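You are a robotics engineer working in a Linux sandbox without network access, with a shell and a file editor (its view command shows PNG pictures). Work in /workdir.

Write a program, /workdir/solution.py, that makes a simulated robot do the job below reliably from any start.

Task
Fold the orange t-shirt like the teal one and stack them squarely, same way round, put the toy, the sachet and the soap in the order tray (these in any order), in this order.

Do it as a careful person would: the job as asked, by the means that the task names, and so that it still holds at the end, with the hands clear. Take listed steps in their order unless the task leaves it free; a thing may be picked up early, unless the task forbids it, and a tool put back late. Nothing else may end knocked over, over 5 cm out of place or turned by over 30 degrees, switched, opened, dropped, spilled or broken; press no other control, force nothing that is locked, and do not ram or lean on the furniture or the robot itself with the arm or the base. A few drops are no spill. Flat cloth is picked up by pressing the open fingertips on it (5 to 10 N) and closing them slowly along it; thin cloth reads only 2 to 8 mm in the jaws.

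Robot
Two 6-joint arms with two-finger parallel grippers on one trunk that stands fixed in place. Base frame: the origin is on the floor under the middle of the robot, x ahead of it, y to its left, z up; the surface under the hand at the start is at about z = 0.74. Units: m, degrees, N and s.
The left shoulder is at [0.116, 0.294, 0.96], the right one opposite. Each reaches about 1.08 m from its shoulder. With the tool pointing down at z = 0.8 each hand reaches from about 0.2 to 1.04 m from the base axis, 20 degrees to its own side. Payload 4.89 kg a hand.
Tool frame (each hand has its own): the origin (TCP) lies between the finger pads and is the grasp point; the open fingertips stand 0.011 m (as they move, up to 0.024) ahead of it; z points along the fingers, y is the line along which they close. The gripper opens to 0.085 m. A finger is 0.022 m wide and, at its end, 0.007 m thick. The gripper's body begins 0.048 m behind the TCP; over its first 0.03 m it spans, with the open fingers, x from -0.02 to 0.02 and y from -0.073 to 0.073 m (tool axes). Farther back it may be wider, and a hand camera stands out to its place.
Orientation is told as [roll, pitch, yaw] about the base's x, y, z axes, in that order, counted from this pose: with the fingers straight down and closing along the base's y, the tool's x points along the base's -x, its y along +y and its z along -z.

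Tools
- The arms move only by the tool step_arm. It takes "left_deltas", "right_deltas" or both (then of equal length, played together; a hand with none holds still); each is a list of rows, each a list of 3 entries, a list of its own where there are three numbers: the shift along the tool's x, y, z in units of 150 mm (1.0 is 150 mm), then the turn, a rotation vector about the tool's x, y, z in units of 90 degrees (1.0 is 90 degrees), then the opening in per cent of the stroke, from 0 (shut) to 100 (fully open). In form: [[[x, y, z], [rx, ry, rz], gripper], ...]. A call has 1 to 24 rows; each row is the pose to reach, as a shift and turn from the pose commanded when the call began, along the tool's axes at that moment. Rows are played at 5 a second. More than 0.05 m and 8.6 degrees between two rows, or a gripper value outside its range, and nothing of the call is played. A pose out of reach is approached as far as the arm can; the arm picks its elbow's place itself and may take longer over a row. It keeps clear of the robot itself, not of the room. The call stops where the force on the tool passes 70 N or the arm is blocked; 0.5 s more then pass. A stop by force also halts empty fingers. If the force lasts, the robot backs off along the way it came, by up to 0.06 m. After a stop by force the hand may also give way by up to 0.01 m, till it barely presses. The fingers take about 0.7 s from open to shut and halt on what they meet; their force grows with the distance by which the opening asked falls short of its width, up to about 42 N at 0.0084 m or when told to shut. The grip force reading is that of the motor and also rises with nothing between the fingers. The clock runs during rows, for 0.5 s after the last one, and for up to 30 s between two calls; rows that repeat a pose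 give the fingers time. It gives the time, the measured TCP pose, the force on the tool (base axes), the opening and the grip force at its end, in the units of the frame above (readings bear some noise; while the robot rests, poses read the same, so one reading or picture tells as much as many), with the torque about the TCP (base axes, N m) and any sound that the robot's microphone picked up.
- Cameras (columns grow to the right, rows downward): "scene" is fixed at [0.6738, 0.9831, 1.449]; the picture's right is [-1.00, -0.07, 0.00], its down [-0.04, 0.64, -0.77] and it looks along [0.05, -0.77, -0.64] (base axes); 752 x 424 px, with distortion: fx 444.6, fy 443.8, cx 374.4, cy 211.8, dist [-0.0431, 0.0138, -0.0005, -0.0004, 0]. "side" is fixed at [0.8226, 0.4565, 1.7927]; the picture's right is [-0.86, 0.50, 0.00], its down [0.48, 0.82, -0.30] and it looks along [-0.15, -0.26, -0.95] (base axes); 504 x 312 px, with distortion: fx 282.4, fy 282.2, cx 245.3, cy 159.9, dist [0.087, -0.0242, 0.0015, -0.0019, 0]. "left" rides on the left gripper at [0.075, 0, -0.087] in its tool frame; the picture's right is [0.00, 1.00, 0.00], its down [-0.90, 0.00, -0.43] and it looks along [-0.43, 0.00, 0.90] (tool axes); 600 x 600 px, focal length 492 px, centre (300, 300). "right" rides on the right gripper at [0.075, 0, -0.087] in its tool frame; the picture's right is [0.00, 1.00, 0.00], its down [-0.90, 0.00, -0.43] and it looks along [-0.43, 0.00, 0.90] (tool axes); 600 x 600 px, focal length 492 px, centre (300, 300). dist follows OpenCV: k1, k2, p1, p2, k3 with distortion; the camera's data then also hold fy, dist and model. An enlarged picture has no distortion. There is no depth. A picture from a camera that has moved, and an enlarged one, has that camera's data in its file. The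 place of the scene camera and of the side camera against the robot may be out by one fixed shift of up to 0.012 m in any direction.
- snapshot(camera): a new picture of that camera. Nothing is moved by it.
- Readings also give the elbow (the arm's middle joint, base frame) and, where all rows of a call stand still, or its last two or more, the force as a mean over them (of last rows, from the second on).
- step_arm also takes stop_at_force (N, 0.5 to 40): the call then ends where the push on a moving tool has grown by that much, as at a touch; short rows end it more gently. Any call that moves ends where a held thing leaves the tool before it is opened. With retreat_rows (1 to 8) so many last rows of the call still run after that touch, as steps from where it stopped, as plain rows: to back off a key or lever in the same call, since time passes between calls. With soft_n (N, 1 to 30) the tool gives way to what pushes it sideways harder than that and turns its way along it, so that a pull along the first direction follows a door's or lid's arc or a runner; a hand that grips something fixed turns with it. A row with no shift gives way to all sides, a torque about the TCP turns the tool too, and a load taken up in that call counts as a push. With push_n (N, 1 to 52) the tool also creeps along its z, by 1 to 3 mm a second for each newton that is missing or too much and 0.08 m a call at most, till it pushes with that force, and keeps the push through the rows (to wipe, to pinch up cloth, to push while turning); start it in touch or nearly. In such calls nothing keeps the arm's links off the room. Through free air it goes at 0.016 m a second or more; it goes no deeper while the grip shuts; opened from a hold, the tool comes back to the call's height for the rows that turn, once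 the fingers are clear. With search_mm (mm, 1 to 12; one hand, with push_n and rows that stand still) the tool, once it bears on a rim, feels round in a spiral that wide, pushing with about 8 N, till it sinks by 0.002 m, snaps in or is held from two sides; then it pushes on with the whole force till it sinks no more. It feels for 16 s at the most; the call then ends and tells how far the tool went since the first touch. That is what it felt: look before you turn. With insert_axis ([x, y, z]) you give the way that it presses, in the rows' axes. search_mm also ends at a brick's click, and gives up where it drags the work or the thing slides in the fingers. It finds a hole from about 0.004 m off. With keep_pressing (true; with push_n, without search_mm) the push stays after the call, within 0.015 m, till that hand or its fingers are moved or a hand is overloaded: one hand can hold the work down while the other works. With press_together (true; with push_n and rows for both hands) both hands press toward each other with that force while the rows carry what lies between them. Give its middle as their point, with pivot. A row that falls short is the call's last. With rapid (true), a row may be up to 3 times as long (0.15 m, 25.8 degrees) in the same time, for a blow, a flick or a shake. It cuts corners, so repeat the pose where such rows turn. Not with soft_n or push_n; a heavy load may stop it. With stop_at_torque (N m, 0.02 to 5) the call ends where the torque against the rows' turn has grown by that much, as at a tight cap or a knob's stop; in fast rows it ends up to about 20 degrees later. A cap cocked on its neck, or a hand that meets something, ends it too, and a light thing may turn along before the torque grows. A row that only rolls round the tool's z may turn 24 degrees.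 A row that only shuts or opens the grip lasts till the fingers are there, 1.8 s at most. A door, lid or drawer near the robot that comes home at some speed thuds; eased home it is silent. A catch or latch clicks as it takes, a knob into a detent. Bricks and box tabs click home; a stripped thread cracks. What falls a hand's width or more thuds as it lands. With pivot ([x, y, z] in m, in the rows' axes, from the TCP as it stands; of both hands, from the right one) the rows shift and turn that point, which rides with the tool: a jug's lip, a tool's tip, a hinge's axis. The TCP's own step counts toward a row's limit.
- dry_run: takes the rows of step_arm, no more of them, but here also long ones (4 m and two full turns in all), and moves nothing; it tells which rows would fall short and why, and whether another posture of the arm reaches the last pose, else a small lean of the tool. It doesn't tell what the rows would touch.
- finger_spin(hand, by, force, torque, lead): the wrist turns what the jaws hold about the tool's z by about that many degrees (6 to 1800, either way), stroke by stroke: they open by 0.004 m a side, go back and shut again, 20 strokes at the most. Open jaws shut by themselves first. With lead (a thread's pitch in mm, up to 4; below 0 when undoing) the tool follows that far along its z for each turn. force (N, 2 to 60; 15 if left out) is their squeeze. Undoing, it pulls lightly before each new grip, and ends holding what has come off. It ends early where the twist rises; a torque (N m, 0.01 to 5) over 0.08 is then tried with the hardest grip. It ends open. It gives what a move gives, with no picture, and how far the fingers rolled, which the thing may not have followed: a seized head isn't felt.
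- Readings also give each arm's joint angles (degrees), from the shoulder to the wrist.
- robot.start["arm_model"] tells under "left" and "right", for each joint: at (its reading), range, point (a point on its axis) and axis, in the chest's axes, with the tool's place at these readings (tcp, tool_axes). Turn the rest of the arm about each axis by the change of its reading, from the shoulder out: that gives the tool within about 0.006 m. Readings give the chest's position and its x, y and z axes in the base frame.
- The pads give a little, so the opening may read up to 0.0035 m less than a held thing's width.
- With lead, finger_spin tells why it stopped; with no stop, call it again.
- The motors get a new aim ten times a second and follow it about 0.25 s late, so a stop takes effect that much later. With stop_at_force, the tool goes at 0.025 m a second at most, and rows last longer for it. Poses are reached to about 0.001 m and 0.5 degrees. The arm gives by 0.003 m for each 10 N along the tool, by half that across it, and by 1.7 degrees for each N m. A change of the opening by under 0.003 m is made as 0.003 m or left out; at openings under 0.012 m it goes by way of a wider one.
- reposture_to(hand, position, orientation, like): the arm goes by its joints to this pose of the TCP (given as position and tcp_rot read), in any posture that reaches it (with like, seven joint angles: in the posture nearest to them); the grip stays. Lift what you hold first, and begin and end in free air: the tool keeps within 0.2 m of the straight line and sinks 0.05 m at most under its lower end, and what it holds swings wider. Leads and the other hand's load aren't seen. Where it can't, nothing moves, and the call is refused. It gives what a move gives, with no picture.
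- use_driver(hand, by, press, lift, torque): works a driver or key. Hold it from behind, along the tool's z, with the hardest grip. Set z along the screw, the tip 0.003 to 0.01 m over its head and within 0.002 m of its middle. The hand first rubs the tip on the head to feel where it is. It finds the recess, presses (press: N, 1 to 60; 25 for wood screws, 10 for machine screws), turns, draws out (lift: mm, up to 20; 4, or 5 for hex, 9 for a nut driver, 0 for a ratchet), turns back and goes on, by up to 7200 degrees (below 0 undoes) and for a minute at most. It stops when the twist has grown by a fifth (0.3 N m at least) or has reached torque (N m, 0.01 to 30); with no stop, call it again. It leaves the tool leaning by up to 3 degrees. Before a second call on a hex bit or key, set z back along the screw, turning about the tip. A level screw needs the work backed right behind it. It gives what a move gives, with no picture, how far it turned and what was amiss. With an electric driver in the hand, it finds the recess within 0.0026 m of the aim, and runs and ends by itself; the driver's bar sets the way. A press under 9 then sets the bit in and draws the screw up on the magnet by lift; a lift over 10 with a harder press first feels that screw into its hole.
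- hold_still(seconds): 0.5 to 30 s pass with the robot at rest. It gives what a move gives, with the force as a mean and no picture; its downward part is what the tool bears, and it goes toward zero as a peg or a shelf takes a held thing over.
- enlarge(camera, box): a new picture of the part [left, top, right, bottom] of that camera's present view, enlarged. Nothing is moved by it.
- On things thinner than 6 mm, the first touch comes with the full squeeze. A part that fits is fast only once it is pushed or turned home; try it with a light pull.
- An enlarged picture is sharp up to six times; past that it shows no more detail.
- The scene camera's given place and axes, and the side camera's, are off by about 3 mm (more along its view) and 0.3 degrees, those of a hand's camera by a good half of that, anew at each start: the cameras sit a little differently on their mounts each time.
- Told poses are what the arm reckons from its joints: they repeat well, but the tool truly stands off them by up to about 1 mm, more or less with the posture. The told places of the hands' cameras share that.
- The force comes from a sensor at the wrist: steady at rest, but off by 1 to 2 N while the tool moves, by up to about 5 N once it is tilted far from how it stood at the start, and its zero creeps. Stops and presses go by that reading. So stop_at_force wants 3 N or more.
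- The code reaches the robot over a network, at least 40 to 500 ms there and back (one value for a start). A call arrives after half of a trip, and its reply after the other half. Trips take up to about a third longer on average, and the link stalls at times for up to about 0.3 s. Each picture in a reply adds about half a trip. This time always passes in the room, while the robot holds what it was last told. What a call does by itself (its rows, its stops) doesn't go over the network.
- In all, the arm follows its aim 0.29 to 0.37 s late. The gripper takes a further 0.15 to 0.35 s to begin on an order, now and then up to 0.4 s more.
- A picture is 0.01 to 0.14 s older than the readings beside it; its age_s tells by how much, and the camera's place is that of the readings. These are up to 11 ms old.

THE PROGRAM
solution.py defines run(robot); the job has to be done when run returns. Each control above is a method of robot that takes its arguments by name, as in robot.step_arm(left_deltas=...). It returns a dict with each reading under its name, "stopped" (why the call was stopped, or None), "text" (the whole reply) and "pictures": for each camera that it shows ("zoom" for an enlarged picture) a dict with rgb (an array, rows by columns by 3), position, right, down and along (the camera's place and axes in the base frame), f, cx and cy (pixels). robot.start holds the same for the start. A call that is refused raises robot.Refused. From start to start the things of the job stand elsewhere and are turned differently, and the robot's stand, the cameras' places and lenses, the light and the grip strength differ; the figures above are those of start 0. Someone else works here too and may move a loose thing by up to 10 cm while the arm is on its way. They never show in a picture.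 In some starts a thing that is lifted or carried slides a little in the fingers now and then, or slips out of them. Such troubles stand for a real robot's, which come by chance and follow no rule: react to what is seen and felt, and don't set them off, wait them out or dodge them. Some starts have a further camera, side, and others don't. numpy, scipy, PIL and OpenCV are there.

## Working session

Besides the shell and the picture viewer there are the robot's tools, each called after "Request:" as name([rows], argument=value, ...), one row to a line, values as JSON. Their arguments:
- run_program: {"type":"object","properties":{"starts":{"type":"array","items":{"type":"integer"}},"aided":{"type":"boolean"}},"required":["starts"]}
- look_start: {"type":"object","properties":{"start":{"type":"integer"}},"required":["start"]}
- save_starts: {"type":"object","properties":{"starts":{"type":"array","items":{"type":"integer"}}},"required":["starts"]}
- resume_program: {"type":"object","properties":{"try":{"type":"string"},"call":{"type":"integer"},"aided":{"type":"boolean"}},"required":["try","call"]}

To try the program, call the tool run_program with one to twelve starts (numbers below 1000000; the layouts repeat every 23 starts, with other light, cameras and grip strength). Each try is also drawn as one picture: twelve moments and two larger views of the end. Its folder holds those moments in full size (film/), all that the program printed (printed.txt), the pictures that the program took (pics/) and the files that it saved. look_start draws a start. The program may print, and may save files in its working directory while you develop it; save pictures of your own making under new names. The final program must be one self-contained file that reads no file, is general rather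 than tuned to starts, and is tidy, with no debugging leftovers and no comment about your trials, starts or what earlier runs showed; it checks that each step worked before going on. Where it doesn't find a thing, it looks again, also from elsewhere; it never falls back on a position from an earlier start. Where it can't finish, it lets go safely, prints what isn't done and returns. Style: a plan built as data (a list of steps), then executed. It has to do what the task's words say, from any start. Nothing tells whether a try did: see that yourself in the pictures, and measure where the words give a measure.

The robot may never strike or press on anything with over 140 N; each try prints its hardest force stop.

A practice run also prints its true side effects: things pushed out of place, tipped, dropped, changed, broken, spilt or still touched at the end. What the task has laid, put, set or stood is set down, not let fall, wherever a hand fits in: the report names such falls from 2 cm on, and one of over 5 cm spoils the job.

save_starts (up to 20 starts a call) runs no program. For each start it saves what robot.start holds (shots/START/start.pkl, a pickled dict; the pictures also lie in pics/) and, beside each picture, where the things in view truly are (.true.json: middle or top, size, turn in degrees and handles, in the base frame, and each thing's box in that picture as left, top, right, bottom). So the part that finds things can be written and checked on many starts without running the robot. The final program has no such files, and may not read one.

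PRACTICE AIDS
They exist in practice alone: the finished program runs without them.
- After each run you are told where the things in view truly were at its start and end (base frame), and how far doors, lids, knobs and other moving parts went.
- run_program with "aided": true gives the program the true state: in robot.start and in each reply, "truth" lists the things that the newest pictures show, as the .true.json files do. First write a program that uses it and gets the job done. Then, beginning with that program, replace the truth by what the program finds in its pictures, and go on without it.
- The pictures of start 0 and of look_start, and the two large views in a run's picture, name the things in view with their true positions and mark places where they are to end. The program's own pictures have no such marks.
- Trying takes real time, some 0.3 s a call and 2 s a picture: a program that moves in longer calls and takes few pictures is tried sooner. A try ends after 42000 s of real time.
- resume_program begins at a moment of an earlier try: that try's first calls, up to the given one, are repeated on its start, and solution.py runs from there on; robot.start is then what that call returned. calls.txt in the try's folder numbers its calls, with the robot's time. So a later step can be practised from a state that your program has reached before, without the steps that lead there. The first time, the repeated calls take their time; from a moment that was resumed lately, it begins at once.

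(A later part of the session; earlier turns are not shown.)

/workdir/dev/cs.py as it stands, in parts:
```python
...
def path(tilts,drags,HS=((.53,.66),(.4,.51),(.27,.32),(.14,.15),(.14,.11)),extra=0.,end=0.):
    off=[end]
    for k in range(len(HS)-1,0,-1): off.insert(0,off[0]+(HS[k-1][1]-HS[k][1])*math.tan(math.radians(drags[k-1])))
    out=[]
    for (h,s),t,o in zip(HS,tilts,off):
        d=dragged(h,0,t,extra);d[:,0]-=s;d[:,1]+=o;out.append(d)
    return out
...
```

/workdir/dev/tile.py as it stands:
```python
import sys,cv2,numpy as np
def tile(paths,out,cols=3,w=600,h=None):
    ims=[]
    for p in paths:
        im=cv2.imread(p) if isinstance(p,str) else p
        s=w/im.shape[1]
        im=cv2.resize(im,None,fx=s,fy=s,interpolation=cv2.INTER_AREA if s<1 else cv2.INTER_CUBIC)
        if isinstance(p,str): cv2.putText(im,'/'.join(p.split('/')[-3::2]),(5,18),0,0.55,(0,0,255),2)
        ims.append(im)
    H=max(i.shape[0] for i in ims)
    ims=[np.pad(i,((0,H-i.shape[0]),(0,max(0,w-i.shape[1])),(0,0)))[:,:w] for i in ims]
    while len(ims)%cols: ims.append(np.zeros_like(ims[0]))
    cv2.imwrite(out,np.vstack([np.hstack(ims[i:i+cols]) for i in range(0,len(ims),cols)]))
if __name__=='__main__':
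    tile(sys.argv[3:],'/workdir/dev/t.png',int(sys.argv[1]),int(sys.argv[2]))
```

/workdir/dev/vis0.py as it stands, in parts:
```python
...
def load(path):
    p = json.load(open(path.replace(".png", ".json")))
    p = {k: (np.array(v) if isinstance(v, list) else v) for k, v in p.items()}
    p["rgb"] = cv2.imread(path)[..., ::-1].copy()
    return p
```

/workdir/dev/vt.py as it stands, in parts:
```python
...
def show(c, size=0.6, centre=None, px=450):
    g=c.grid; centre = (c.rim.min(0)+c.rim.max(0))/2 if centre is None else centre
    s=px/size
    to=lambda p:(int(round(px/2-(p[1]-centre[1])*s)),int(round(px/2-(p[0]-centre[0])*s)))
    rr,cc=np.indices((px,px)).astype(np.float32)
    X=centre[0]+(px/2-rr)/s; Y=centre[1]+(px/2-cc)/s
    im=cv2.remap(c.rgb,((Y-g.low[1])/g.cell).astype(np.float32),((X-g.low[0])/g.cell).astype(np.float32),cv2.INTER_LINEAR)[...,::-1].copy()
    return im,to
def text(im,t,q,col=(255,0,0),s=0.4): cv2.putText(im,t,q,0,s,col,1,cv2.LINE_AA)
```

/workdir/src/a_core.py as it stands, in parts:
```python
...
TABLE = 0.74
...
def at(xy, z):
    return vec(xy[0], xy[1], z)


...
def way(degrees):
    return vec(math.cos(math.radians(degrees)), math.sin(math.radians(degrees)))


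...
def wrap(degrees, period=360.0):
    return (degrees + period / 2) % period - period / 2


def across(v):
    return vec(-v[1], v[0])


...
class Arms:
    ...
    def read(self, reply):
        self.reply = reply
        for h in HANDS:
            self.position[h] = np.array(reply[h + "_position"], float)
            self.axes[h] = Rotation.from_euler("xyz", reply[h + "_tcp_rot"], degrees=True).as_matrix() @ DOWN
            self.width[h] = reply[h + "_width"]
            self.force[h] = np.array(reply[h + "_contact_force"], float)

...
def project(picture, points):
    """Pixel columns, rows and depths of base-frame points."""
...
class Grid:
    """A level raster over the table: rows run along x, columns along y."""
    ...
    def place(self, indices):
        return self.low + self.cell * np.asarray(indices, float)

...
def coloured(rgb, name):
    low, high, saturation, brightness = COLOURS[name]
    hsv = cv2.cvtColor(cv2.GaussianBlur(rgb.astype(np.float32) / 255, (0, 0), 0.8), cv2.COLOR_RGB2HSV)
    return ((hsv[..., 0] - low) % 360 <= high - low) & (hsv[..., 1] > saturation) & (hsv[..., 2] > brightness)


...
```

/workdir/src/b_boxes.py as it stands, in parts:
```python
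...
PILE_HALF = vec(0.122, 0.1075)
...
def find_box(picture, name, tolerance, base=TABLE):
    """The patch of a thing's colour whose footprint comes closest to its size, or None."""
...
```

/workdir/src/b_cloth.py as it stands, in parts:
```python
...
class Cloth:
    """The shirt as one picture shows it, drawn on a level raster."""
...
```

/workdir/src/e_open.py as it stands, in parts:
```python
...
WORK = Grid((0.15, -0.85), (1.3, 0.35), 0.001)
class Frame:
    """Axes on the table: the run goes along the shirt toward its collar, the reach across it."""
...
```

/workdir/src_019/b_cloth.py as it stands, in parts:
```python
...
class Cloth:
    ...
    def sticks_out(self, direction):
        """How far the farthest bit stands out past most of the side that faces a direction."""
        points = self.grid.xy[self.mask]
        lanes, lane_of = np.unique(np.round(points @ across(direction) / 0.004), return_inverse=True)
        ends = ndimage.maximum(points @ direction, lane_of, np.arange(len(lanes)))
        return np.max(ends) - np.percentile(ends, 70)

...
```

```bash
cd /workdir; cat src/f_fold.py; cat dev/vt.py; cat src/d_eyes.py
```

```text
# ---------------------------------------------------------------- folding and stacking

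HEM_BITE, FOLD_BITE = 0.028, 0.03
HEM_BEYOND = 0.032      # what the collar gains on the hem when the packet is turned over
CUFF_SLACK = 0.02
EDGE_LIMIT, STICK_OUT_LIMIT = 0.025, 0.015


def within(job, *measures):
    """Whether every deviation is inside its limit; the limits widen a little with each new try at the folds."""
    return all(abs(deviation) < limit * job.leeway for deviation, limit in measures)


def along_far_fold(cloth, frame):
    """The frame set on the far fold at the hem, as it lies, and how far that fold strays from a straight line."""
    run, _ = frame.read(cloth.rim)
    origin, along, stray = cloth.side(frame.origin, frame.along, frame.out, run.min() + 0.05, run.max() - 0.07)
    frame = Frame(origin, along, -across(along))
    run, reach = frame.read(cloth.rim)
    frame.origin = frame.place(run[reach > -0.08].min(), 0.0)
    return frame, stray


def lies_ready(job):
    """Whether the shirt lies on its front, straight, with the far side folded in as far as it should be."""
    if job.frame is None:
        return False
    cloth = job.cloth = look_at_shirt(job)
    frame, stray = along_far_fold(cloth, job.frame)
    collar = cloth.collar(frame.along)
    cuff = frame.read(cloth.farthest(-frame.out))
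    hem = frame.read(cloth.farthest(-frame.out - frame.along))
    corner = frame.read(cloth.farthest(frame.out + frame.along))
    log("READY stray", stray, "collar", None if collar is None else np.array(frame.read(collar)).T.ravel(), "short", sum(corner) - (0 if collar is None else frame.read(collar)[0].mean()), "print", cloth.print_area() * 1e4, "cuff", np.array(cuff), "hem", np.array(hem), "moved", np.array(job.frame.read(frame.origin)), "turn", wrap(bearing(frame.along) - bearing(job.frame.along)))
    if collar is None or cloth.print_area() > 2e-4:
        return False
    runs, reach = frame.read(collar)
    length, job.half = runs.mean(), -reach.mean()
    job.frame = Frame(frame.place((length - LENGTH) / 2, 0.0), frame.along, frame.out)
    return within(job, (stray, 0.018), (length - LENGTH - 0.02, 0.021), (np.ptp(runs), 0.022),
                  (job.half - FOLD_HALF - 0.004, 0.011), (length - sum(corner) - 0.021, 0.021),
                  (cuff[1] + job.half + CUFF_HALF, 0.035), (hem[1] + FOLD_HALF + HEM_HALF, 0.038), (hem[0] - 0.01, 0.04))


def corner_pinch(cloth, direction, tilt):
    """A pinch at the corner that stands out most in a direction."""
    point = cloth.farthest(direction)
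    tips = [tip for tip in cloth.tips() if np.linalg.norm(tip.point - point) < 0.015]
    point, out = (tips[0].point, tips[0].out) if tips else (point, unit(direction))
    return CornerPinch(point, out, 0.015 if tilt == 0 else 0.017, 38.0, tilt)


def take_at(arms, choices, turn=0.0):
    """Takes the cloth with the first pair of pinches that the arms can reach."""
    for pinches in choices:
        if plan_pinches(pinches, {h: turn for h in HANDS}):
            return take(arms, pinches, 3)
    raise Trouble("the edges of the shirt cannot be reached")


def read_grips(frame, hold):
    """Run and reach of each hand's grip."""
    return (dict(zip(HANDS, both)) for both in frame.read(np.array([hold.grips[h] for h in HANDS])))


def fold_near_side(job):
    """Draws the shirt smooth and toward the robot by its near cuff and hem corner, then folds that side in."""
    cloth, frame = job.cloth, job.frame
    hold = take_at(job.arms, ({"left": corner_pinch(cloth, 0.2 * frame.along - frame.out, tilt),
                               "right": corner_pinch(cloth, -frame.along - frame.out, tilt)} for tilt in (25, 0)))
    runs, grips = read_grips(frame, hold)
    runs = {"left": np.clip(runs["left"], CUFF_RUN - 0.015, CUFF_RUN + 0.01), "right": min(runs["right"], 0.014)}
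    grips["right"] = min(grips["right"], -job.half - HEM_HALF + 0.024)
    fold = -2 * np.clip(job.half, FOLD_HALF - 0.003, FOLD_HALF + 0.003) - 0.005
    shift = max(0.04, frame.place(0.0, fold)[0] - max(job.edge + 0.055, 0.505))
    hold.carry(*({h: at(frame.place(runs[h], grips[h] - drawn), TABLE + height) for h in HANDS}
                 for drawn, height in ((0.008, 0.016), (shift, 0.02))), step=0.03)
    flap = {h: fold - grips[h] for h in HANDS}
    slack, rest = {"left": CUFF_SLACK, "right": -0.004}, {"left": 0.018, "right": 0.008}

    def folded(part, height):
        return {h: at(frame.place(runs[h], fold - shift + part * flap[h] - max(part, 0.0) * slack[h]),
                      TABLE + rest[h] + height * flap[h]) for h in HANDS}

    hold.carry(folded(-0.6, 0.5), folded(0.0, 0.75), folded(0.55, 0.52), folded(0.9, 0.18), folded(1.0, 0.0),
               step=0.035, lean=-30 * frame.out)
    hold.let_go(0.012 * frame.out)
    log("NEAR fold", fold, "shift", shift)


def lies_square(job, height, length, width):
    """Whether the shirt lies with two straight sides and is of this length and width; sets the frame in its middle."""
    cloth = job.cloth = look_at_shirt(job, height)
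    frame = job.frame
    run, _ = frame.read(cloth.rim)
    far, near = (cloth.side(frame.origin, frame.along, out, run.min() + 0.04, run.max() - 0.06)
                 for out in (frame.out, -frame.out))
    along = unit(far[1] + near[1])
    frame = Frame((far[0] + near[0]) / 2, along, -across(along))
    run, reach = frame.read(cloth.rim)
    frame.origin = frame.place((run.min() + run.max()) / 2, 0.0)
    widths = np.array([np.subtract(*sides_near(cloth, frame, end)) @ frame.out for end in (-along, along)])
    log("SQUARE length", np.ptp(run), "widths", widths, "all", np.ptp(reach), "stray", far[2], near[2], "fill", cloth.area / (np.ptp(run) * np.ptp(reach)), "at", frame.origin, bearing(along), "collar", None if cloth.collar(along) is None else np.array(frame.read(cloth.collar(along))).T.ravel())
    square = cloth.print_area() < 2e-4 and within(
        job, (np.ptp(run) - length, 0.028), (np.abs(widths - width).max(), 0.024), (np.ptp(reach) - width, 0.033),
        (max(far[2], near[2]), 0.017), (1 - cloth.area / (np.ptp(run) * np.ptp(reach)), 0.19))
    if square:
        job.frame, job.length = frame, np.ptp(run)
    return square


def lies_as_strip(job):
    """Whether both sides are folded in, with the collar in the middle."""
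    if not lies_square(job, 0.008, LENGTH + 0.012, 2 * FOLD_HALF):
        return False
    collar = job.cloth.collar(job.frame.along)
    return collar is None or within(job, (job.frame.read(collar)[1].mean() + 0.003, 0.016))


def lies_as_packet(job):
    return lies_square(job, 0.014, (LENGTH + HEM_BEYOND) / 2, 2 * FOLD_HALF + 0.008)


def sides_near(cloth, frame, end):
    """The points of the far and of the near side that stand out most, a little way from one end."""
    band = cloth.rim[np.abs(cloth.rim @ end - (cloth.rim @ end).max() + 0.06) < 0.03]
    return band[np.argmax(band @ frame.out)], band[np.argmin(band @ frame.out)]


def end_pinches(cloth, frame, far_hand, bite, thickness, tilt):
    """Pinches of the end that lies opposite the collar, a little way in from its two sides."""
    far, near = sides_near(cloth, frame, -frame.along)
    return {far_hand: EdgePinch(cloth, far - 0.028 * frame.out, -frame.along, bite, thickness, tilt),
            OTHER[far_hand]: EdgePinch(cloth, near + 0.028 * frame.out, -frame.along, bite, thickness, tilt)}


def fold_in_half(job):
    """Takes the strip by its hem and lays the hem over the collar."""
    cloth, frame = job.cloth, job.frame
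    collar = cloth.collar(frame.along)
    goal = (job.length / 2 - 0.008 if collar is None else frame.read(collar)[0].mean()) + HEM_BEYOND - HEM_BITE + 0.003
    hold = take_at(job.arms, (end_pinches(cloth, frame, "right", HEM_BITE, 0.004, tilt) for tilt in (20, 6, 0, -8)))
    runs, grips = read_grips(frame, hold)
    aside = frame.read(sum(sides_near(cloth, frame, frame.along)) / 2)[1] - np.mean(list(grips.values()))

    def station(part, height):
        return {h: at(frame.place(runs[h] + part * (goal - runs[h]), grips[h] + part * aside), TABLE + height) for h in HANDS}

    hold.carry(station(0.02, 0.035), station(0.2, 0.12), station(0.5, 0.17), station(0.78, 0.125),
               station(0.95, 0.055), station(1.0, 0.018), step=0.04, lean=UPRIGHT)
    hold.let_go(0.012 * frame.along)


def stack(job):
    """Takes the packet by its fold, turns it while it hangs and lays it on the pile with its other face up."""
    cloth, length = job.cloth, job.length - HEM_BEYOND / 2
    frame = Frame(job.frame.place((length - job.length) / 2, 0.0), job.frame.along, job.frame.out)
    find_pile(job)
    pile, turn = job.pile, wrap(bearing(job.pile.along) - bearing(-frame.along))
    hold = take_at(job.arms, (end_pinches(cloth, frame, "left", FOLD_BITE, 0.009, tilt) for tilt in (10, 20, 0)), turn)
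    runs, grips = read_grips(frame, hold)
    fold, top = np.mean(list(runs.values())), PILE_TOP - TABLE
    hang = length / 2 - fold

    def station(where, ahead, height):
        return {h: at(where.place(fold + ahead, grips[h]), TABLE + height) for h in HANDS}

    hold.carry(station(frame, 0.0, 0.035), station(frame, 0.2 * hang, 0.55 * hang),
               station(frame, 0.6 * hang, hang + top + 0.02), step=0.04, lean=UPRIGHT)
    yaws = {h: hold.yaws[h] + turn for h in HANDS}
    lead = next((lead for lead in np.arange(0.04, -0.02, -0.005)
                 if ways_to_hold(station(pile, hang + lead, top + hang + 0.03), yaws, hold.wishes, hold.wishes)), -0.02)
    target = Frame(pile.place(min(lead, 0.0) - 0.003, -0.002), pile.along, pile.out)
    job.near_pile, job.leeway = True, 1.0
    hold.swing_to(station(pile, hang + lead, top + hang + 0.03), {h: turn for h in HANDS}, step=0.04)
    job.arms.settle()
    hold.carry(station(target, hang + 0.005, top + hang - 0.015), station(target, 0.6 * hang, top + 0.65 * hang),
               station(target, 0.3 * hang, top + 0.38 * hang), station(target, 0.1 * hang, top + 0.16 * hang),
               station(target, 0.0, top + 0.012), step=0.03)
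    hold.let_go(-0.04 * pile.along)


def lies_on_pile(job):
    """Whether the shirt covers the pile edge to edge, with nothing sticking out and the picture on its front showing."""
    if not job.near_pile:
        return False
    cloth = look_at_pile(job)
    if cloth.rim is None:
        return False
    run, reach = job.pile.read(cloth.rim)
    edges = np.array([[-run.min(), -reach.min()], [run.max(), reach.max()]])
    inward = np.min(PILE_HALF - np.abs(np.dstack(job.pile.read(cloth.grid.xy))), axis=2)
    border, middle = cloth.plain[(inward > 0.012) & (inward < 0.035)].mean(), cloth.plain[inward > 0.035].mean()
    jutting = max(cloth.sticks_out(way(bearing(job.pile.along) + turn)) for turn in (0, 90, 180, 270))
    log("STACKED jut", jutting, "run", run.min(), run.max(), "reach", reach.min(), reach.max(), "size", edges.sum(0), "border", border, "middle", middle, job.arms.picture("scene")["f"])
    return (max(np.abs(edges - PILE_HALF).max(), np.abs(edges.sum(0) - 2 * PILE_HALF).max()) < EDGE_LIMIT
            and max((edges - PILE_HALF).max(), jutting) < STICK_OUT_LIMIT and border > 0.72 and 0.55 < middle < 0.9)
import os,re,sys,glob,json,re,pickle; sys.path.insert(0,'/workdir/dev')
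import numpy as np, cv2
from vis0 import load
from tile import tile
exec(''.join(open(f).read() for f in sorted(glob.glob('/workdir/src/[a-y]_*.py'))))
def show(c, size=0.6, centre=None, px=450):
    g=c.grid; centre = (c.rim.min(0)+c.rim.max(0))/2 if centre is None else centre
    s=px/size
    to=lambda p:(int(round(px/2-(p[1]-centre[1])*s)),int(round(px/2-(p[0]-centre[0])*s)))
    rr,cc=np.indices((px,px)).astype(np.float32)
    X=centre[0]+(px/2-rr)/s; Y=centre[1]+(px/2-cc)/s
    im=cv2.remap(c.rgb,((Y-g.low[1])/g.cell).astype(np.float32),((X-g.low[0])/g.cell).astype(np.float32),cv2.INTER_LINEAR)[...,::-1].copy()
    return im,to
def text(im,t,q,col=(255,0,0),s=0.4): cv2.putText(im,t,q,0,s,col,1,cv2.LINE_AA)


# ---------------------------------------------------------------- looking for things

CAMERA_PLACE = vec(0.075, 0.0, -0.087)
CAMERA_ALONG = unit(vec(-0.43, 0.0, 0.90))
CAMERA_SLANT = 25.5
LOOKOUTS = [(0.75, 0.33), (0.55, 0.40), (0.95, 0.30), (0.75, 0.60), (0.75, 0.05), (0.40, 0.15), (0.95, -0.10)]


def viewing(hand, target, distance, yaw=None):
    """A pose from which the hand's camera sees a point from as steeply above as the arm allows."""
    for slant in np.arange(0.0, 61.0, 5.0):
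        axes = tool(outward(hand, target) if yaw is None else yaw, slant - CAMERA_SLANT)
        position = target - axes @ (distance * CAMERA_ALONG + CAMERA_PLACE)
        if reaches(hand, position, axes):
            break
    return position, axes, 100.0


def clear_of_table(arms, hand, height=0.13):
    """A first waypoint straight up, for a hand that stands low."""
    position = arms.position[hand]
    return [(at(position, TABLE + height),)] if position[2] < TABLE + height - 0.02 else []


def look_at(arms, xy, distance):
    """A picture of a place on the table, taken by the left hand."""
    arms.hurry({"left": clear_of_table(arms, "left") + [viewing("left", at(xy, TABLE), distance)]})
    return arms.picture("left")


def search(arms, name, hint=None):
    """Finds a thing roughly: where it was last seen, or else from one lookout after another."""
    for xy in ([] if hint is None else [hint]) + LOOKOUTS:
        box = find_box(look_at(arms, xy, 0.55), name, 0.45)
        if box:
            return box
    raise Trouble("the %s is nowhere to be seen" % name)


def measure(arms, name, distance, hint=None):
    """Finds a thing and looks at it squarely from close by; returns its footprint and that picture."""
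    for _ in range(4):
        hint = search(arms, name).centre if hint is None else hint
        picture = look_at(arms, hint, distance)
        box = find_box(picture, name, 0.45)
        if box and box.misfit(name) < 0.2 and np.linalg.norm(box.centre - hint) < 0.1 * distance:
            return box, picture
        hint = (box or search(arms, name, hint)).centre
    raise Trouble("the %s cannot be made out clearly" % name)
```

```bash
cd /workdir; ls -l --time-style=full-iso dev/solution_01*.py; for r in 014 015 016 017 018 019; do for d in runs/${r}_start*; do echo "$d $(stat -c %y $d | cut -c12-19) calls $(wc -l < $d/calls.txt)"; done; done | column -c 200
cat > dev/rd19.py <<'E'
exec(open('/workdir/dev/vt.py').read())
def one(f):
    p=load(f)
    if p['position'][2]<1.35: return None
    c=Cloth(p,WORK,TABLE+0.003)
    if c.rim is None: return None
    im,to=show(c,0.7,px=220); text(im,os.path.basename(f)[:3],(2,12)); return im
from multiprocessing import Pool
for s in (43,149):
    fs=sorted(glob.glob('/workdir/runs/019_start%d/pics/*_right.png'%s))
    with Pool(4) as P: ims=[i for i in P.map(one,fs) if i is not None]
    ims=ims[:48]
    while len(ims)%8: ims.append(np.zeros_like(ims[0]))
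    cv2.imwrite('/workdir/dev/f%d.png'%s,np.vstack([np.hstack(ims[k:k+8]) for k in range(0,len(ims),8)]))
E
timeout 100 python3 dev/rd19.py
```

```text
-rw-r--r-- 1 agent agent 71826 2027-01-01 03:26:05.232036841 +0000 dev/solution_018.py
-rw-r--r-- 1 agent agent 72720 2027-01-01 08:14:45.755580702 +0000 dev/solution_019.py
bash: column: command not found
```

View /workdir/dev/f43.png

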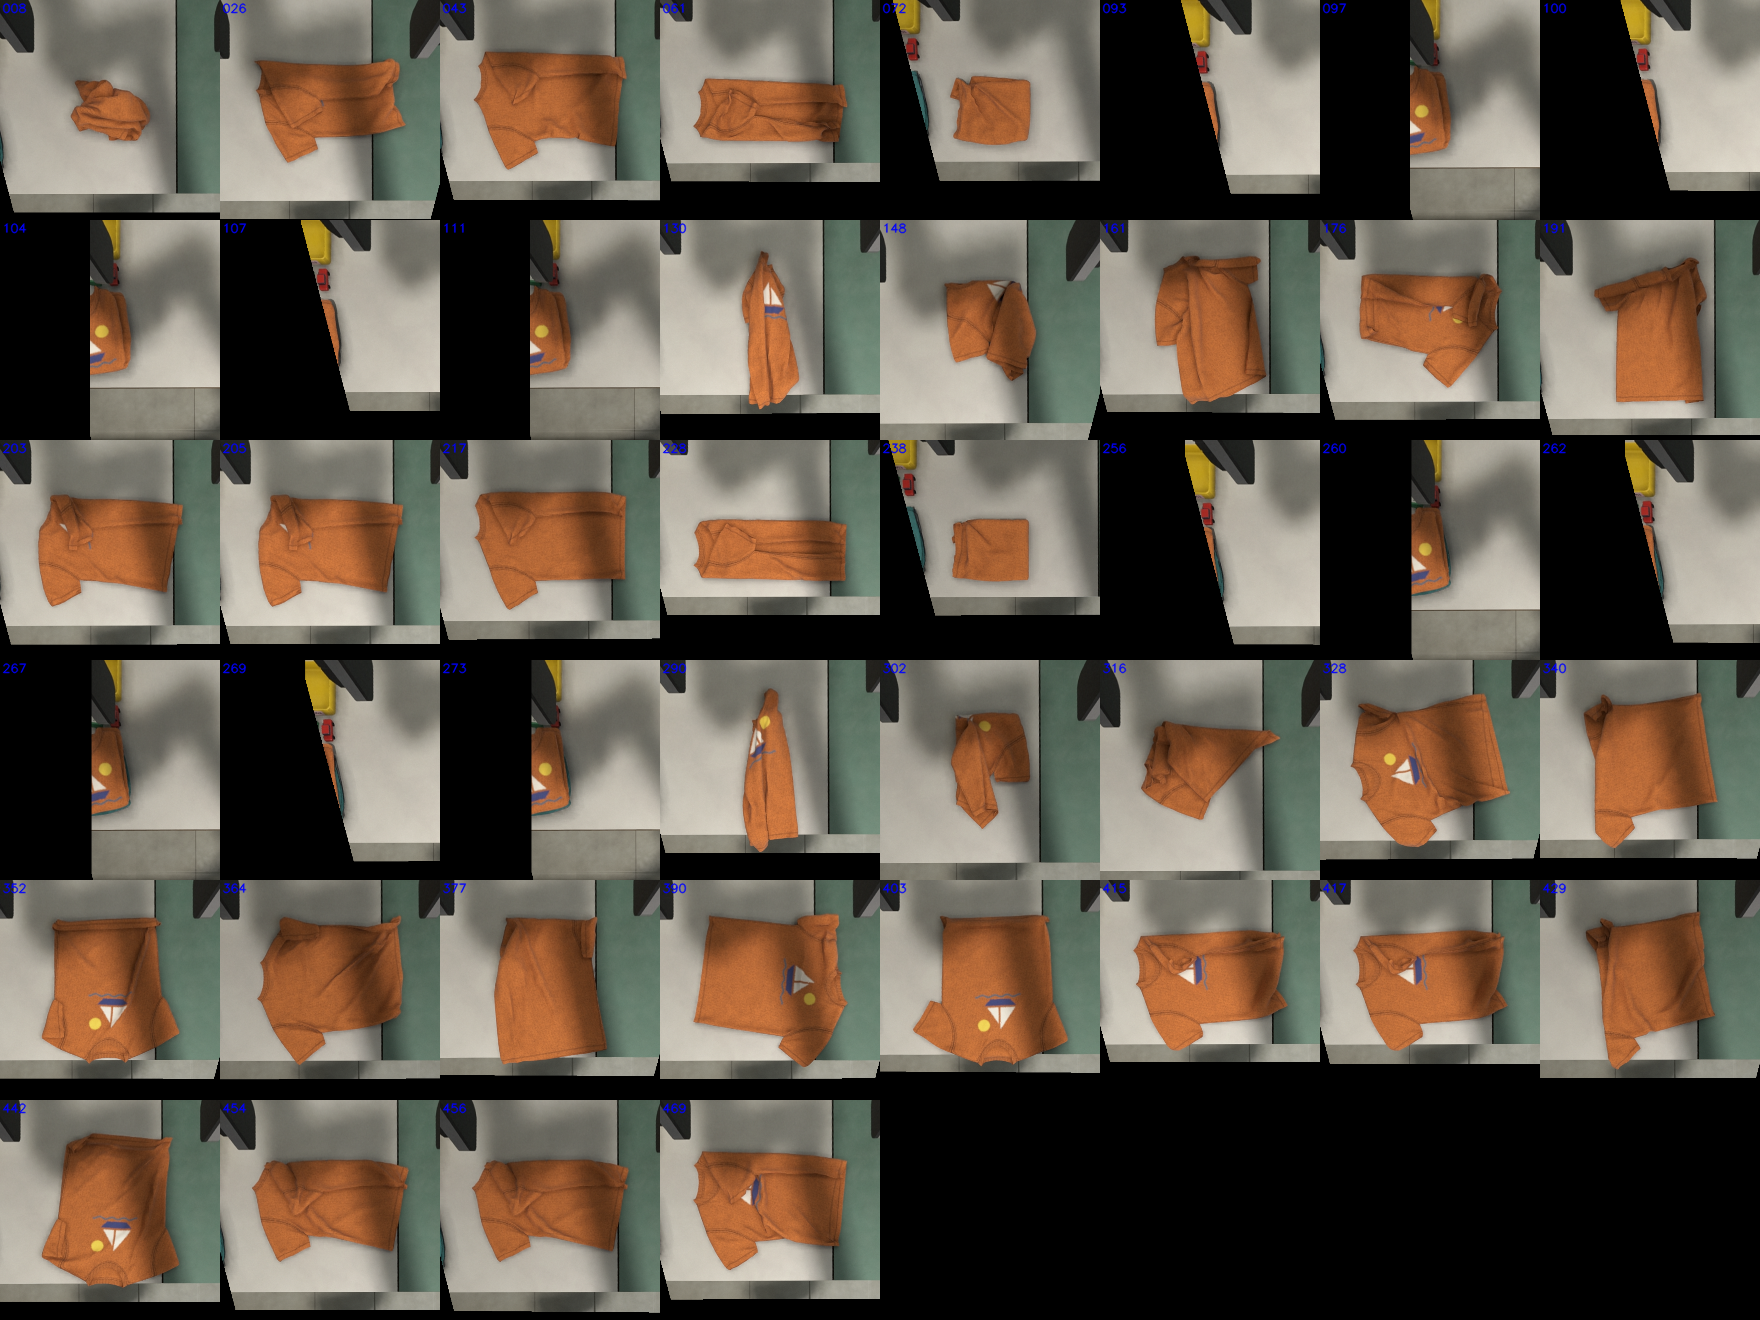

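View /workdir/dev/f149.png

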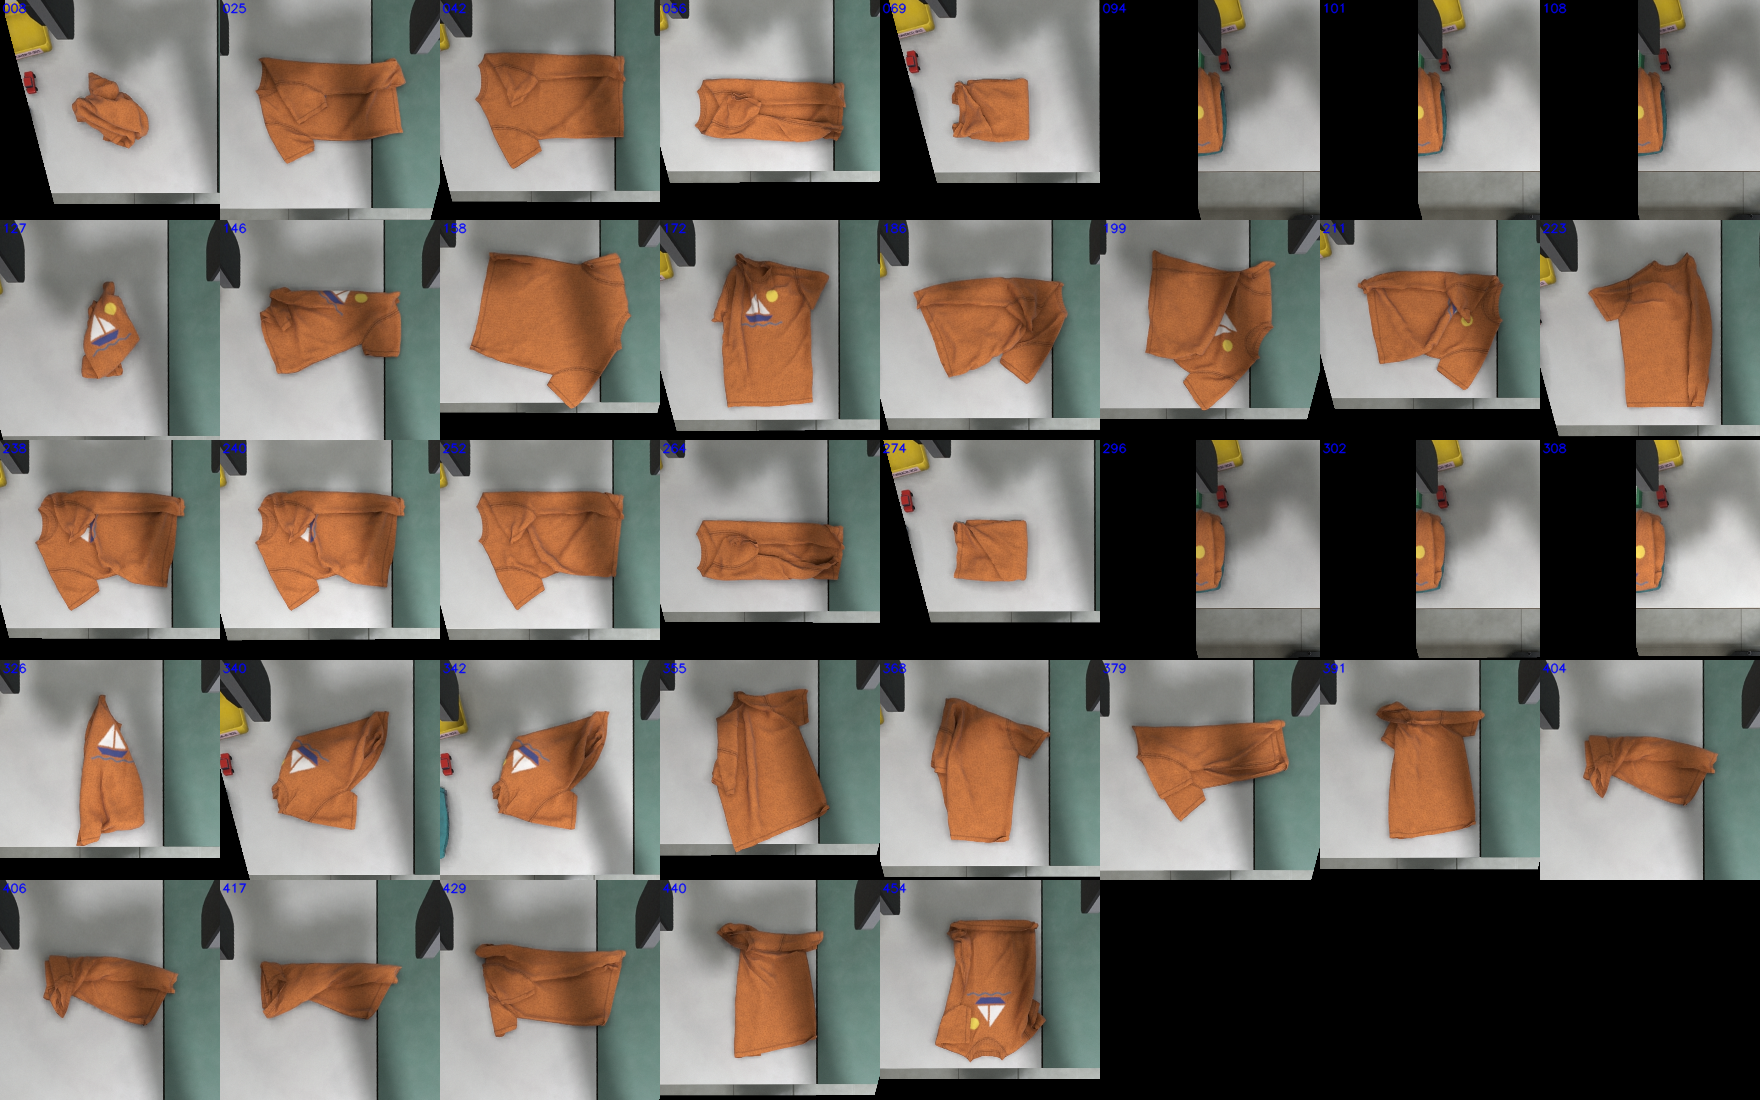

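```bash
cd /workdir; cat dev/so.py; cat dev/so2.py; sed -n '/def sticks_out/,/^$/p' src/b_cloth.py; for r in 016 017 018 019; do for d in runs/${r}_start*; do echo -n "${d#runs/} $(stat -c %y $d | cut -c12-16) c$(wc -l < $d/calls.txt) | "; done; echo; done; for d in runs/*; do echo -n "${d#runs/} $(stat -c %y $d | cut -c6-16) c$(wc -l < $d/calls.txt) | "; done | head -c 3000; nproc
```

```text
exec(open('/workdir/dev/vt.py').read())
G=Grid((0.1,-0.7),(1.2,0.8),0.001)
def so(cloth,direction):
    points=cloth.grid.xy[cloth.mask]
    lanes=np.round(points@across(direction)/0.004).astype(int)+1000
    ends=ndimage.maximum(points@direction,lanes,np.unique(lanes))
    return max(ends)-np.median(ends)
for r in sys.argv[1:]:
  for d in sorted(glob.glob(f'/workdir/runs/{r}_start*')):
    R=[f for f in sorted(glob.glob(d+'/pics/*_right.png'))[1:] if load(f)['position'][2]>1.35]
    n=int(R[-1].split('/')[-1][:3]); L=[f for f in sorted(glob.glob(d+'/pics/*_left.png')) if int(f.split('/')[-1][:3])>n]
    pb=find_box(load(L[0]),'teal',0.3); a=way(wrap(pb.yaw,90)); p0=load(L[0])['position']
    f=[f for f in L[1:] if np.linalg.norm(load(f)['position']-p0)<0.02][0]
    c=Cloth(load(f),G,0.794); pile=Frame(pb.centre,a,across(a)); run,reach=pile.read(c.rim)
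    print(d[-12:],'own',[round(1000*c.sticks_out(w)) for w in (-a,a,-across(a),across(a))],'over',np.round(1000*(np.array([-run.min(),run.max(),-reach.min(),reach.max()])-PILE_HALF[[0,0,1,1]])))
exec(open('/workdir/dev/so.py').read().split('for r in sys.argv')[0])
ims=[]
for r in sys.argv[1:]:
  for d in sorted(glob.glob(f'/workdir/runs/{r}_start*')):
    R=[f for f in sorted(glob.glob(d+'/pics/*_right.png'))[1:] if load(f)['position'][2]>1.35]
    n=int(R[-1].split('/')[-1][:3]); L=[f for f in sorted(glob.glob(d+'/pics/*_left.png')) if int(f.split('/')[-1][:3])>n]
    pb=find_box(load(L[0]),'teal',0.3); a=way(wrap(pb.yaw,90)); p0=load(L[0])['position']
    f=[f for f in L[1:] if np.linalg.norm(load(f)['position']-p0)<0.02][0]
    c=Cloth(load(f),G,0.794); pile=Frame(pb.centre,a,across(a))
    im,to=show(c,0.34,centre=pile.origin,px=460); im=np.clip(im*(215/np.percentile(im[...,2],85)),0,255).astype(np.uint8)
    text(im,d.split('start')[1]+str([round(1000*so(c,w)) for w in (-a,a,-across(a),across(a))]),(4,16),(0,0,255),0.6)
    cv2.polylines(im,[np.array([to(pile.place(i*0.122,j*0.1075)) for i,j in((1,1),(1,-1),(-1,-1),(-1,1))])],True,(200,120,0),1,cv2.LINE_AA); ims.append(im)
tile(ims,'/workdir/dev/t.png',4,460)
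    def sticks_out(self, direction):
        """How far the farthest bit stands out past most of the side that faces a direction."""
        points = self.grid.xy[self.mask]
        lanes, lane_of = np.unique(np.round(points @ across(direction) / 0.004), return_inverse=True)
        ends = ndimage.maximum(points @ direction, lane_of, np.arange(len(lanes)))
        return np.max(ends) - np.percentile(ends, 70)

016_start100 20:57 c171 | 016_start101 21:18 c154 | 016_start102 21:41 c200 | 016_start103 20:33 c140 | 016_start92 22:12 c252 | 016_start93 21:06 c194 | 016_start94 22:34 c271 | 016_start95 20:43 c157 | 016_start96 20:43 c158 | 016_start97 20:53 c147 | 016_start98 22:32 c301 | 016_start99 21:28 c157 | 
017_start115 01:52 c140 | 017_start116 01:54 c148 | 017_start117 02:16 c172 | 017_start118 02:02 c212 | 017_start119 02:57 c220 | 017_start120 01:49 c146 | 017_start121 02:16 c177 | 017_start122 02:16 c180 | 017_start123 01:51 c149 | 017_start124 02:17 c177 | 017_start125 01:48 c140 | 017_start126 01:47 c142 | 
018_start12 05:17 c141 | 018_start13 05:13 c139 | 018_start14 05:43 c159 | 018_start15 04:56 c141 | 018_start16 05:48 c197 | 018_start17 05:20 c141 | 018_start18 05:13 c138 | 018_start19 05:23 c138 | 018_start20 05:09 c137 | 018_start21 05:18 c141 | 018_start22 05:24 c140 | 
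019_start138 10:02 c138 | 019_start139 10:42 c166 | 019_start144 10:05 c151 | 019_start149 15:06 c482 | 019_start35 09:48 c156 | 019_start37 10:15 c143 | 019_start38 10:09 c145 | 019_start39 10:17 c159 | 019_start40 12:43 c298 | 019_start42 10:37 c173 | 019_start43 14:45 c487 | 019_start45 10:39 c176 | 
002_start0 12-30 18:53 c17 | 003_start0 12-30 21:03 c27 | 003_start1 12-30 21:00 c10 | 004_start0 12-30 21:50 c16 | 004_start1 12-30 21:55 c21 | 004_start10 12-30 21:47 c16 | 004_start11 12-30 21:50 c23 | 004_start2 12-30 21:50 c23 | 004_start3 12-30 21:43 c9 | 004_start4 12-30 21:58 c17 | 004_start5 12-30 21:51 c17 | 004_start6 12-30 21:41 c9 | 004_start7 12-30 21:46 c10 | 004_start8 12-30 22:03 c30 | 004_start9 12-30 22:04 c30 | 005_start0 12-30 23:12 c51 | 005_start1 12-30 23:13 c34 | 005_start10 12-30 23:21 c36 | 005_start11 12-30 23:09 c35 | 005_start2 12-30 23:07 c34 | 005_start3 12-30 23:14 c35 | 005_start4 12-30 23:17 c57 | 005_start5 12-30 23:09 c30 | 005_start6 12-30 23:10 c35 | 005_start7 12-30 23:10 c33 | 005_start8 12-30 23:05 c55 | 005_start9 12-30 23:13 c35 | 007_start0 12-30 23:44 c56 | 007_start1 12-30 23:44 c61 | 007_start10 12-30 23:44 c56 | 007_start3 12-30 23:44 c61 | 007_start6 12-30 23:44 c56 | 007_start9 12-30 23:44 c56 | 008_start0 12-30 23:57 c3 | 008_start1 12-30 23:56 c3 | 008_start10 12-30 23:56 c3 | 008_start11 12-30 23:57 c3 | 008_start2 12-30 23:56 c3 | 008_start3 12-30 23:57 c3 | 008_start4 12-30 23:56 c3 | 008_start5 12-30 23:57 c3 | 008_start6 12-30 23:56 c3 | 008_start7 12-30 23:57 c3 | 008_start8 12-30 23:56 c3 | 008_start9 12-30 23:57 c3 | 009_start0 12-31 01:29 c91 | 009_start1 12-31 00:53 c57 | 009_start10 12-31 01:01 c56 | 009_start11 12-31 01:16 c82 | 009_start2 12-31 01:25 c70 | 009_start3 12-31 01:16 c64 | 009_start4 12-31 00:18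 c40 | 009_start5 12-31 01:27 c93 | 009_start6 12-31 01:07 c58 | 009_start7 12-31 01:14 c67 | 009_start8 12-31 01:17 c68 | 009_start9 12-31 01:21 c80 | 010_start0 12-31 03:33 c149 | 010_start1 12-31 03:06 c47 | 010_start10 12-31 03:36 c179 | 010_start11 12-31 03:27 c141 | 010_start2 12-31 03:04 c54 | 010_start3 12-31 03:18 c73 | 010_start4 12-31 03:34 c143 | 010_start5 12-31 03:46 c97 | 010_start6 12-31 03:47 c155 | 010_start7 12-31 03:05 c50 | 010_start8 12-31 03:49 c162 | 010_start9 12-31 03:35 c153 | 011_start2 12-31 04:13 c22 | 012_start0 12-31 05:18 c38 | 012_start1 12-31 05:35 c56 | 012_start10 12-31 05:41 c66 | 012_start11 12-31 05:31 c56 | 012_start2 12-31 06:02 c154 | 012_start3 12-31 06:12 c147 | 012_start4 12-31 06:37 c146 | 012_start5 12-31 05:53 c70 | 012_start6 12-31 06:02 c150 | 012_start7 12-31 05:45 c65 | 012_start8 12-31 06:20 c143 | 012_start9 12-31 05:34 c70 | 013_start23 12-31 12:55 c317 | 013_start24 12-31 10:01 c156 | 013_start25 12-31 12:46 c308 | 013_start26 12-31 12:33 c313 | 013_start27 12-31 12:33 c299 | 013_start28 12-31 12:32 c283 | 013_start29 12-31 12:28 c311 | 013_start30 12-31 11:11 c216 | 013_start31 12-31 13:09 c329 | 013_start32 12-31 09:38 c134 | 013_start33 12-31 09:34 c124 | 013_start34 12-31 12:51 c323 | 014_start46 12-31 15:51 c79 | 014_start47 12-31 15:42 c78 | 014_start48 12-31 15:37 c69 | 014_start49 12-31 15:29 c74 | 014_start50 12-31 15:47 c78 | 014_start51 12-31 15:38 c75 | 014_start52 12-31 15:47 c77 | 014_start53 12-31 15:34 c76 |2
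```

```bash
cd /workdir; cat > dev/ends019.txt <<'E'
35 0.58 0.361 -88 0.704 0.441 0.798 0.684 0.299 0.792 0.691 0.347
37 0.443 0.237 -87 0.567 0.313 0.789 0.565 0.186 0.788 0.549 0.225
38 0.421 0.229 -97 0.558 0.275 0.792 0.527 0.114 0.792 0.519 0.207
39 0.378 0.329 -94 0.501 0.408 0.792 0.479 0.266 0.79 0.479 0.33
40 0.636 0.253 -85 0.747 0.332 0.785 0.764 0.179 0.803 0.745 0.25
42 0.719 0.327 -91 0.848 0.38 0.799 0.842 0.244 0.79 0.816 0.323
45 0.637 0.294 -87 0.765 0.371 0.784 0.754 0.21 0.791 0.752 0.275
138 0.559 0.447 -87 0.676 0.53 0.788 0.694 0.373 0.791 0.665 0.458
139 0.719 0.271 -87 0.841 0.316 0.788 0.847 0.162 0.777 0.814 0.294
144 0.631 0.452 -95 0.769 0.511 0.783 0.739 0.355 0.784 0.745 0.405
E
cat dev/fin.py; timeout 100 python3 dev/so.py 019
```

```text
# fin.py RUN px cols [starts]: measure the last stack of unlogged runs against the true pile
exec(open('/workdir/dev/vt.py').read())
run_=sys.argv[1]; px=int(sys.argv[2]); cols=int(sys.argv[3]); ims=[]
G=Grid((0.1,-0.7),(1.2,0.8),0.001)
for l in open(f'/workdir/dev/ends{run_}.txt'):
    v=np.array(l.split(),float); s=int(v[0])
    if sys.argv[4:] and str(s) not in sys.argv[4:]: continue
    d=f'/workdir/runs/{run_}_start{s}'; a=way(v[3]+90); pile=Frame(v[1:3],a,across(a)); best=None
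    for f in sorted(glob.glob(d+'/pics/*_left.png'))[1:]:
        p=load(f); u,w,_=project(p,at(pile.origin,0.74))
        if abs(u-300)<30 and abs(w-300)<30 and abs(np.linalg.norm(p['position']-at(pile.origin,0.74))-0.5)<0.02: best=f
    c=Cloth(load(best),G,0.794); run,reach=pile.read(c.rim); n=pile.read(v[10:12])
    print(s,best[-12:],'edges mm near %4.0f far %4.0f right %4.0f left %4.0f'%tuple(1000*(np.array([-run.min(),run.max(),-reach.min(),reach.max()])-PILE_HALF[[0,0,1,1]])),
      '| size %+3.0f %+3.0f'%(1000*(np.ptp(run)-.244),1000*(np.ptp(reach)-.215)),'| neck %3.0f own %3.0f'%(1000*n[1],1000*(n[1]-(reach.min()+reach.max())/2)),
      '| hem',np.round(1000*np.array(pile.read(v[4:6]))),v[6],np.round(1000*np.array(pile.read(v[7:9]))),v[9])
    im,to=show(c,0.34,centre=pile.origin,px=px); im=np.clip(im*(215/np.percentile(im[...,2],85)),0,255).astype(np.uint8); text(im,f'{s}',(4,16),(0,0,255),0.6)
    P=[pile.place(i*0.122,j*0.1075) for i,j in((1,1),(1,-1),(-1,-1),(-1,1))]
    cv2.polylines(im,[np.array([to(p) for p in P])],True,(200,120,0),1,cv2.LINE_AA)
    for q in (v[4:6],v[7:9],v[10:12]): cv2.circle(im,to(q),3,(255,255,255),1)
    ims.append(im)
tile(ims,'/workdir/dev/t.png',cols,px)
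019_start138 own [2, 13, 2, 5] over [ 4. 10.  6. 14.]
019_start139 own [6, 7, 6, 4] over [ 0.  5. 10.  4.]
019_start144 own [1, 7, 2, 4] over [-9.  9.  0. -4.]
Traceback (most recent call last):
  File "/workdir/dev/so.py", line 12, in <module>
    pb=find_box(load(L[0]),'teal',0.3); a=way(wrap(pb.yaw,90)); p0=load(L[0])['position']
                                                   ^^^^^^
AttributeError: 'NoneType' object has no attribute 'yaw'
```

```bash
cd /workdir; for d in runs/019_start* runs/018_start*; do echo "${d#runs/} $(stat -c %y $d | cut -c12-16) $(tail -1 $d/calls.txt | cut -c1-80)"; done; ls -l --time-style=full-iso runs/019_start43/pics | awk 'NR%30==2{print $7,$9}'
cat > dev/all19.py <<'E'
exec(open('/workdir/dev/vt.py').read())
G=Grid((0.1,-0.7),(1.2,0.8),0.001)
from multiprocessing import Pool
def one(d):
    out=[]; pb=None; wait=False
    for f in sorted(glob.glob(d+'/pics/*_left.png'))[1:]:
        p=load(f)
        b=find_box(p,'teal',0.2)
        if b is not None and coloured(p['rgb'],'orange')[200:400,200:400].mean()<0.05:
            u,w,_=project(p,at(b.centre,0.74))
            if abs(u-300)<60 and abs(w-300)<60: pb=b; wait=True; p0=p['position']
            continue
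        if wait and np.linalg.norm(p['position']-p0)<0.07:
            a=way(wrap(pb.yaw,90)); pile=Frame(pb.centre,a,across(a))
            c=Cloth(p,Grid(pb.centre-0.25,pb.centre+0.25,0.001),0.794)
            if c.rim is None or c.area<0.03: continue
            wait=False
            run,reach=pile.read(c.rim)
            own=[round(1000*c.sticks_out(w)) for w in (-a,a,-across(a),across(a))]
            over=np.round(1000*(np.array([-run.min(),run.max(),-reach.min(),reach.max()])-PILE_HALF[[0,0,1,1]])).astype(int)
            im,to=show(c,0.34,centre=pile.origin,px=380); im=np.clip(im*(215/np.percentile(im[...,2],85)),0,255).astype(np.uint8)
            name=d.split('start')[1]+'/'+os.path.basename(f)[:3]
            text(im,name+' '+str(over.tolist()),(4,16),(0,0,255),0.55)
            cv2.polylines(im,[np.array([to(pile.place(i*0.122,j*0.1075)) for i,j in((1,1),(1,-1),(-1,-1),(-1,1))])],True,(200,120,0),1,cv2.LINE_AA)
            out.append((name,own,over.tolist(),[int(over[0]+over[1]),int(over[2]+over[3])],im))
    return out
for r in sys.argv[1:]:
    with Pool(2) as P: res=sum(P.map(one,sorted(glob.glob(f'/workdir/runs/{r}_start*'))),[])
    for n,own,over,size,_ in res: print(r,n,'own',own,'over(near far right left)',over,'size',size)
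    tile([x[-1] for x in res],f'/workdir/dev/s{r}.png',5 if len(res)>12 else 4,380)
E
timeout 200 python3 dev/all19.py 019 018
```

```text
019_start138 10:02 138 259.7 s step_arm
019_start139 10:42 166 319.5 s step_arm
019_start144 10:05 151 244.1 s step_arm
019_start149 15:06 482 1046.6 s step_arm
019_start35 09:48 156 241.0 s step_arm
019_start37 10:15 143 279.3 s step_arm
019_start38 10:09 145 246.7 s step_arm
019_start39 10:17 159 326.7 s step_arm
019_start40 12:43 298 659.6 s step_arm
019_start42 10:37 173 333.8 s step_arm
019_start43 14:45 487 1116.5 s step_arm
019_start45 10:39 176 311.8 s step_arm
018_start12 05:17 141 256.4 s step_arm
018_start13 05:13 139 227.0 s step_arm
018_start14 05:43 159 310.3 s step_arm
018_start15 04:56 141 239.1 s step_arm
018_start16 05:48 197 344.1 s step_arm
018_start17 05:20 141 235.9 s step_arm
018_start18 05:13 138 266.7 s step_arm
018_start19 05:23 138 239.9 s step_arm
018_start20 05:09 137 265.1 s step_arm
018_start21 05:18 141 290.0 s step_arm
018_start22 05:24 140 239.7 s step_arm
00:00:00.000000000 000_left.json
00:00:00.000000000 046_right.json
00:00:00.000000000 104_right.json
00:00:00.000000000 165_right.json
00:00:00.000000000 230_left.json
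00:00:00.000000000 273_right.json
00:00:00.000000000 340_right.json
00:00:00.000000000 403_right.json
00:00:00.000000000 458_left.json
00:00:00.000000000 525_left.json
019 138/087 own [2, 12, 2, 4] over(near far right left) [4, 10, 5, 13] size [14, 18]
019 139/123 own [6, 7, 6, 4] over(near far right left) [0, 5, 10, 4] size [5, 14]
019 144/101 own [2, 6, 1, 4] over(near far right left) [-9, 9, 0, -4] size [0, -4]
019 149/088 own [2, 15, 2, 4] over(near far right left) [-9, 17, -4, 5] size [8, 1]
019 149/290 own [1, 25, 5, 6] over(near far right left) [-7, 20, 6, 2] size [13, 8]
019 35/084 own [2, 9, 2, 5] over(near far right left) [-1, 8, -3, 7] size [7, 4]
019 37/096 own [1, 10, 3, 7] over(near far right left) [-1, 6, 5, 4] size [5, 9]
019 38/095 own [4, 11, 4, 5] over(near far right left) [6, 7, 14, -1] size [13, 13]
019 39/093 own [1, 11, 1, 2] over(near far right left) [2, -2, -9, 5] size [0, -4]
019 40/134 own [1, 9, 10, 8] over(near far right left) [-1, 3, 16, 8] size [2, 24]
019 40/270 own [1, 6, 2, 11] over(near far right left) [-4, 4, 10, 10] size [0, 20]
019 42/129 own [2, 13, 3, 2] over(near far right left) [0, 13, 6, -7] size [13, -1]
019 43/090 own [3, 20, 4, 2] over(near far right left) [8, 15, 10, 6] size [23, 16]
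019 43/254 own [2, 8, 2, 7] over(near far right left) [-2, 9, -3, 18] size [7, 15]
019 45/132 own [7, 14, 1, 5] over(near far right left) [0, 14, 8, -3] size [14, 5]
018 12/088 own [1, 11, 4, 7] over(near far right left) [5, 2, -2, 17] size [7, 15]
018 13/090 own [1, 8, 4, 2] over(near far right left) [2, 0, 1, 6] size [2, 7]
018 14/113 own [2, 8, 6, 2] over(near far right left) [0, 3, 12, 0] size [3, 12]
018 15/090 own [2, 10, 3, 3] over(near far right left) [1, 3, 8, 16] size [4, 24]
018 16/136 own [2, 12, 6, 1] over(near far right left) [3, 4, 8, -7] size [7, 1]
018 17/090 own [1, 11, 4, 3] over(near far right left) [-2, 10, 9, 5] size [8, 14]
018 18/088 own [1, 7, 6, 7] over(near far right left) [4, -1, 0, -4] size [3, -4]
018 19/090 own [1, 11, 6, 5] over(near far right left) [7, 1, 14, -5] size [8, 9]
018 20/087 own [1, 13, 2, 10] over(near far right left) [10, -2, 5, 12] size [8, 17]
018 21/094 own [2, 9, 5, 3] over(near far right left) [-5, 8, 11, 0] size [3, 11]
018 22/089 own [3, 14, 2, 4] over(near far right left) [-1, 13, 3, -3] size [12, 0]
```

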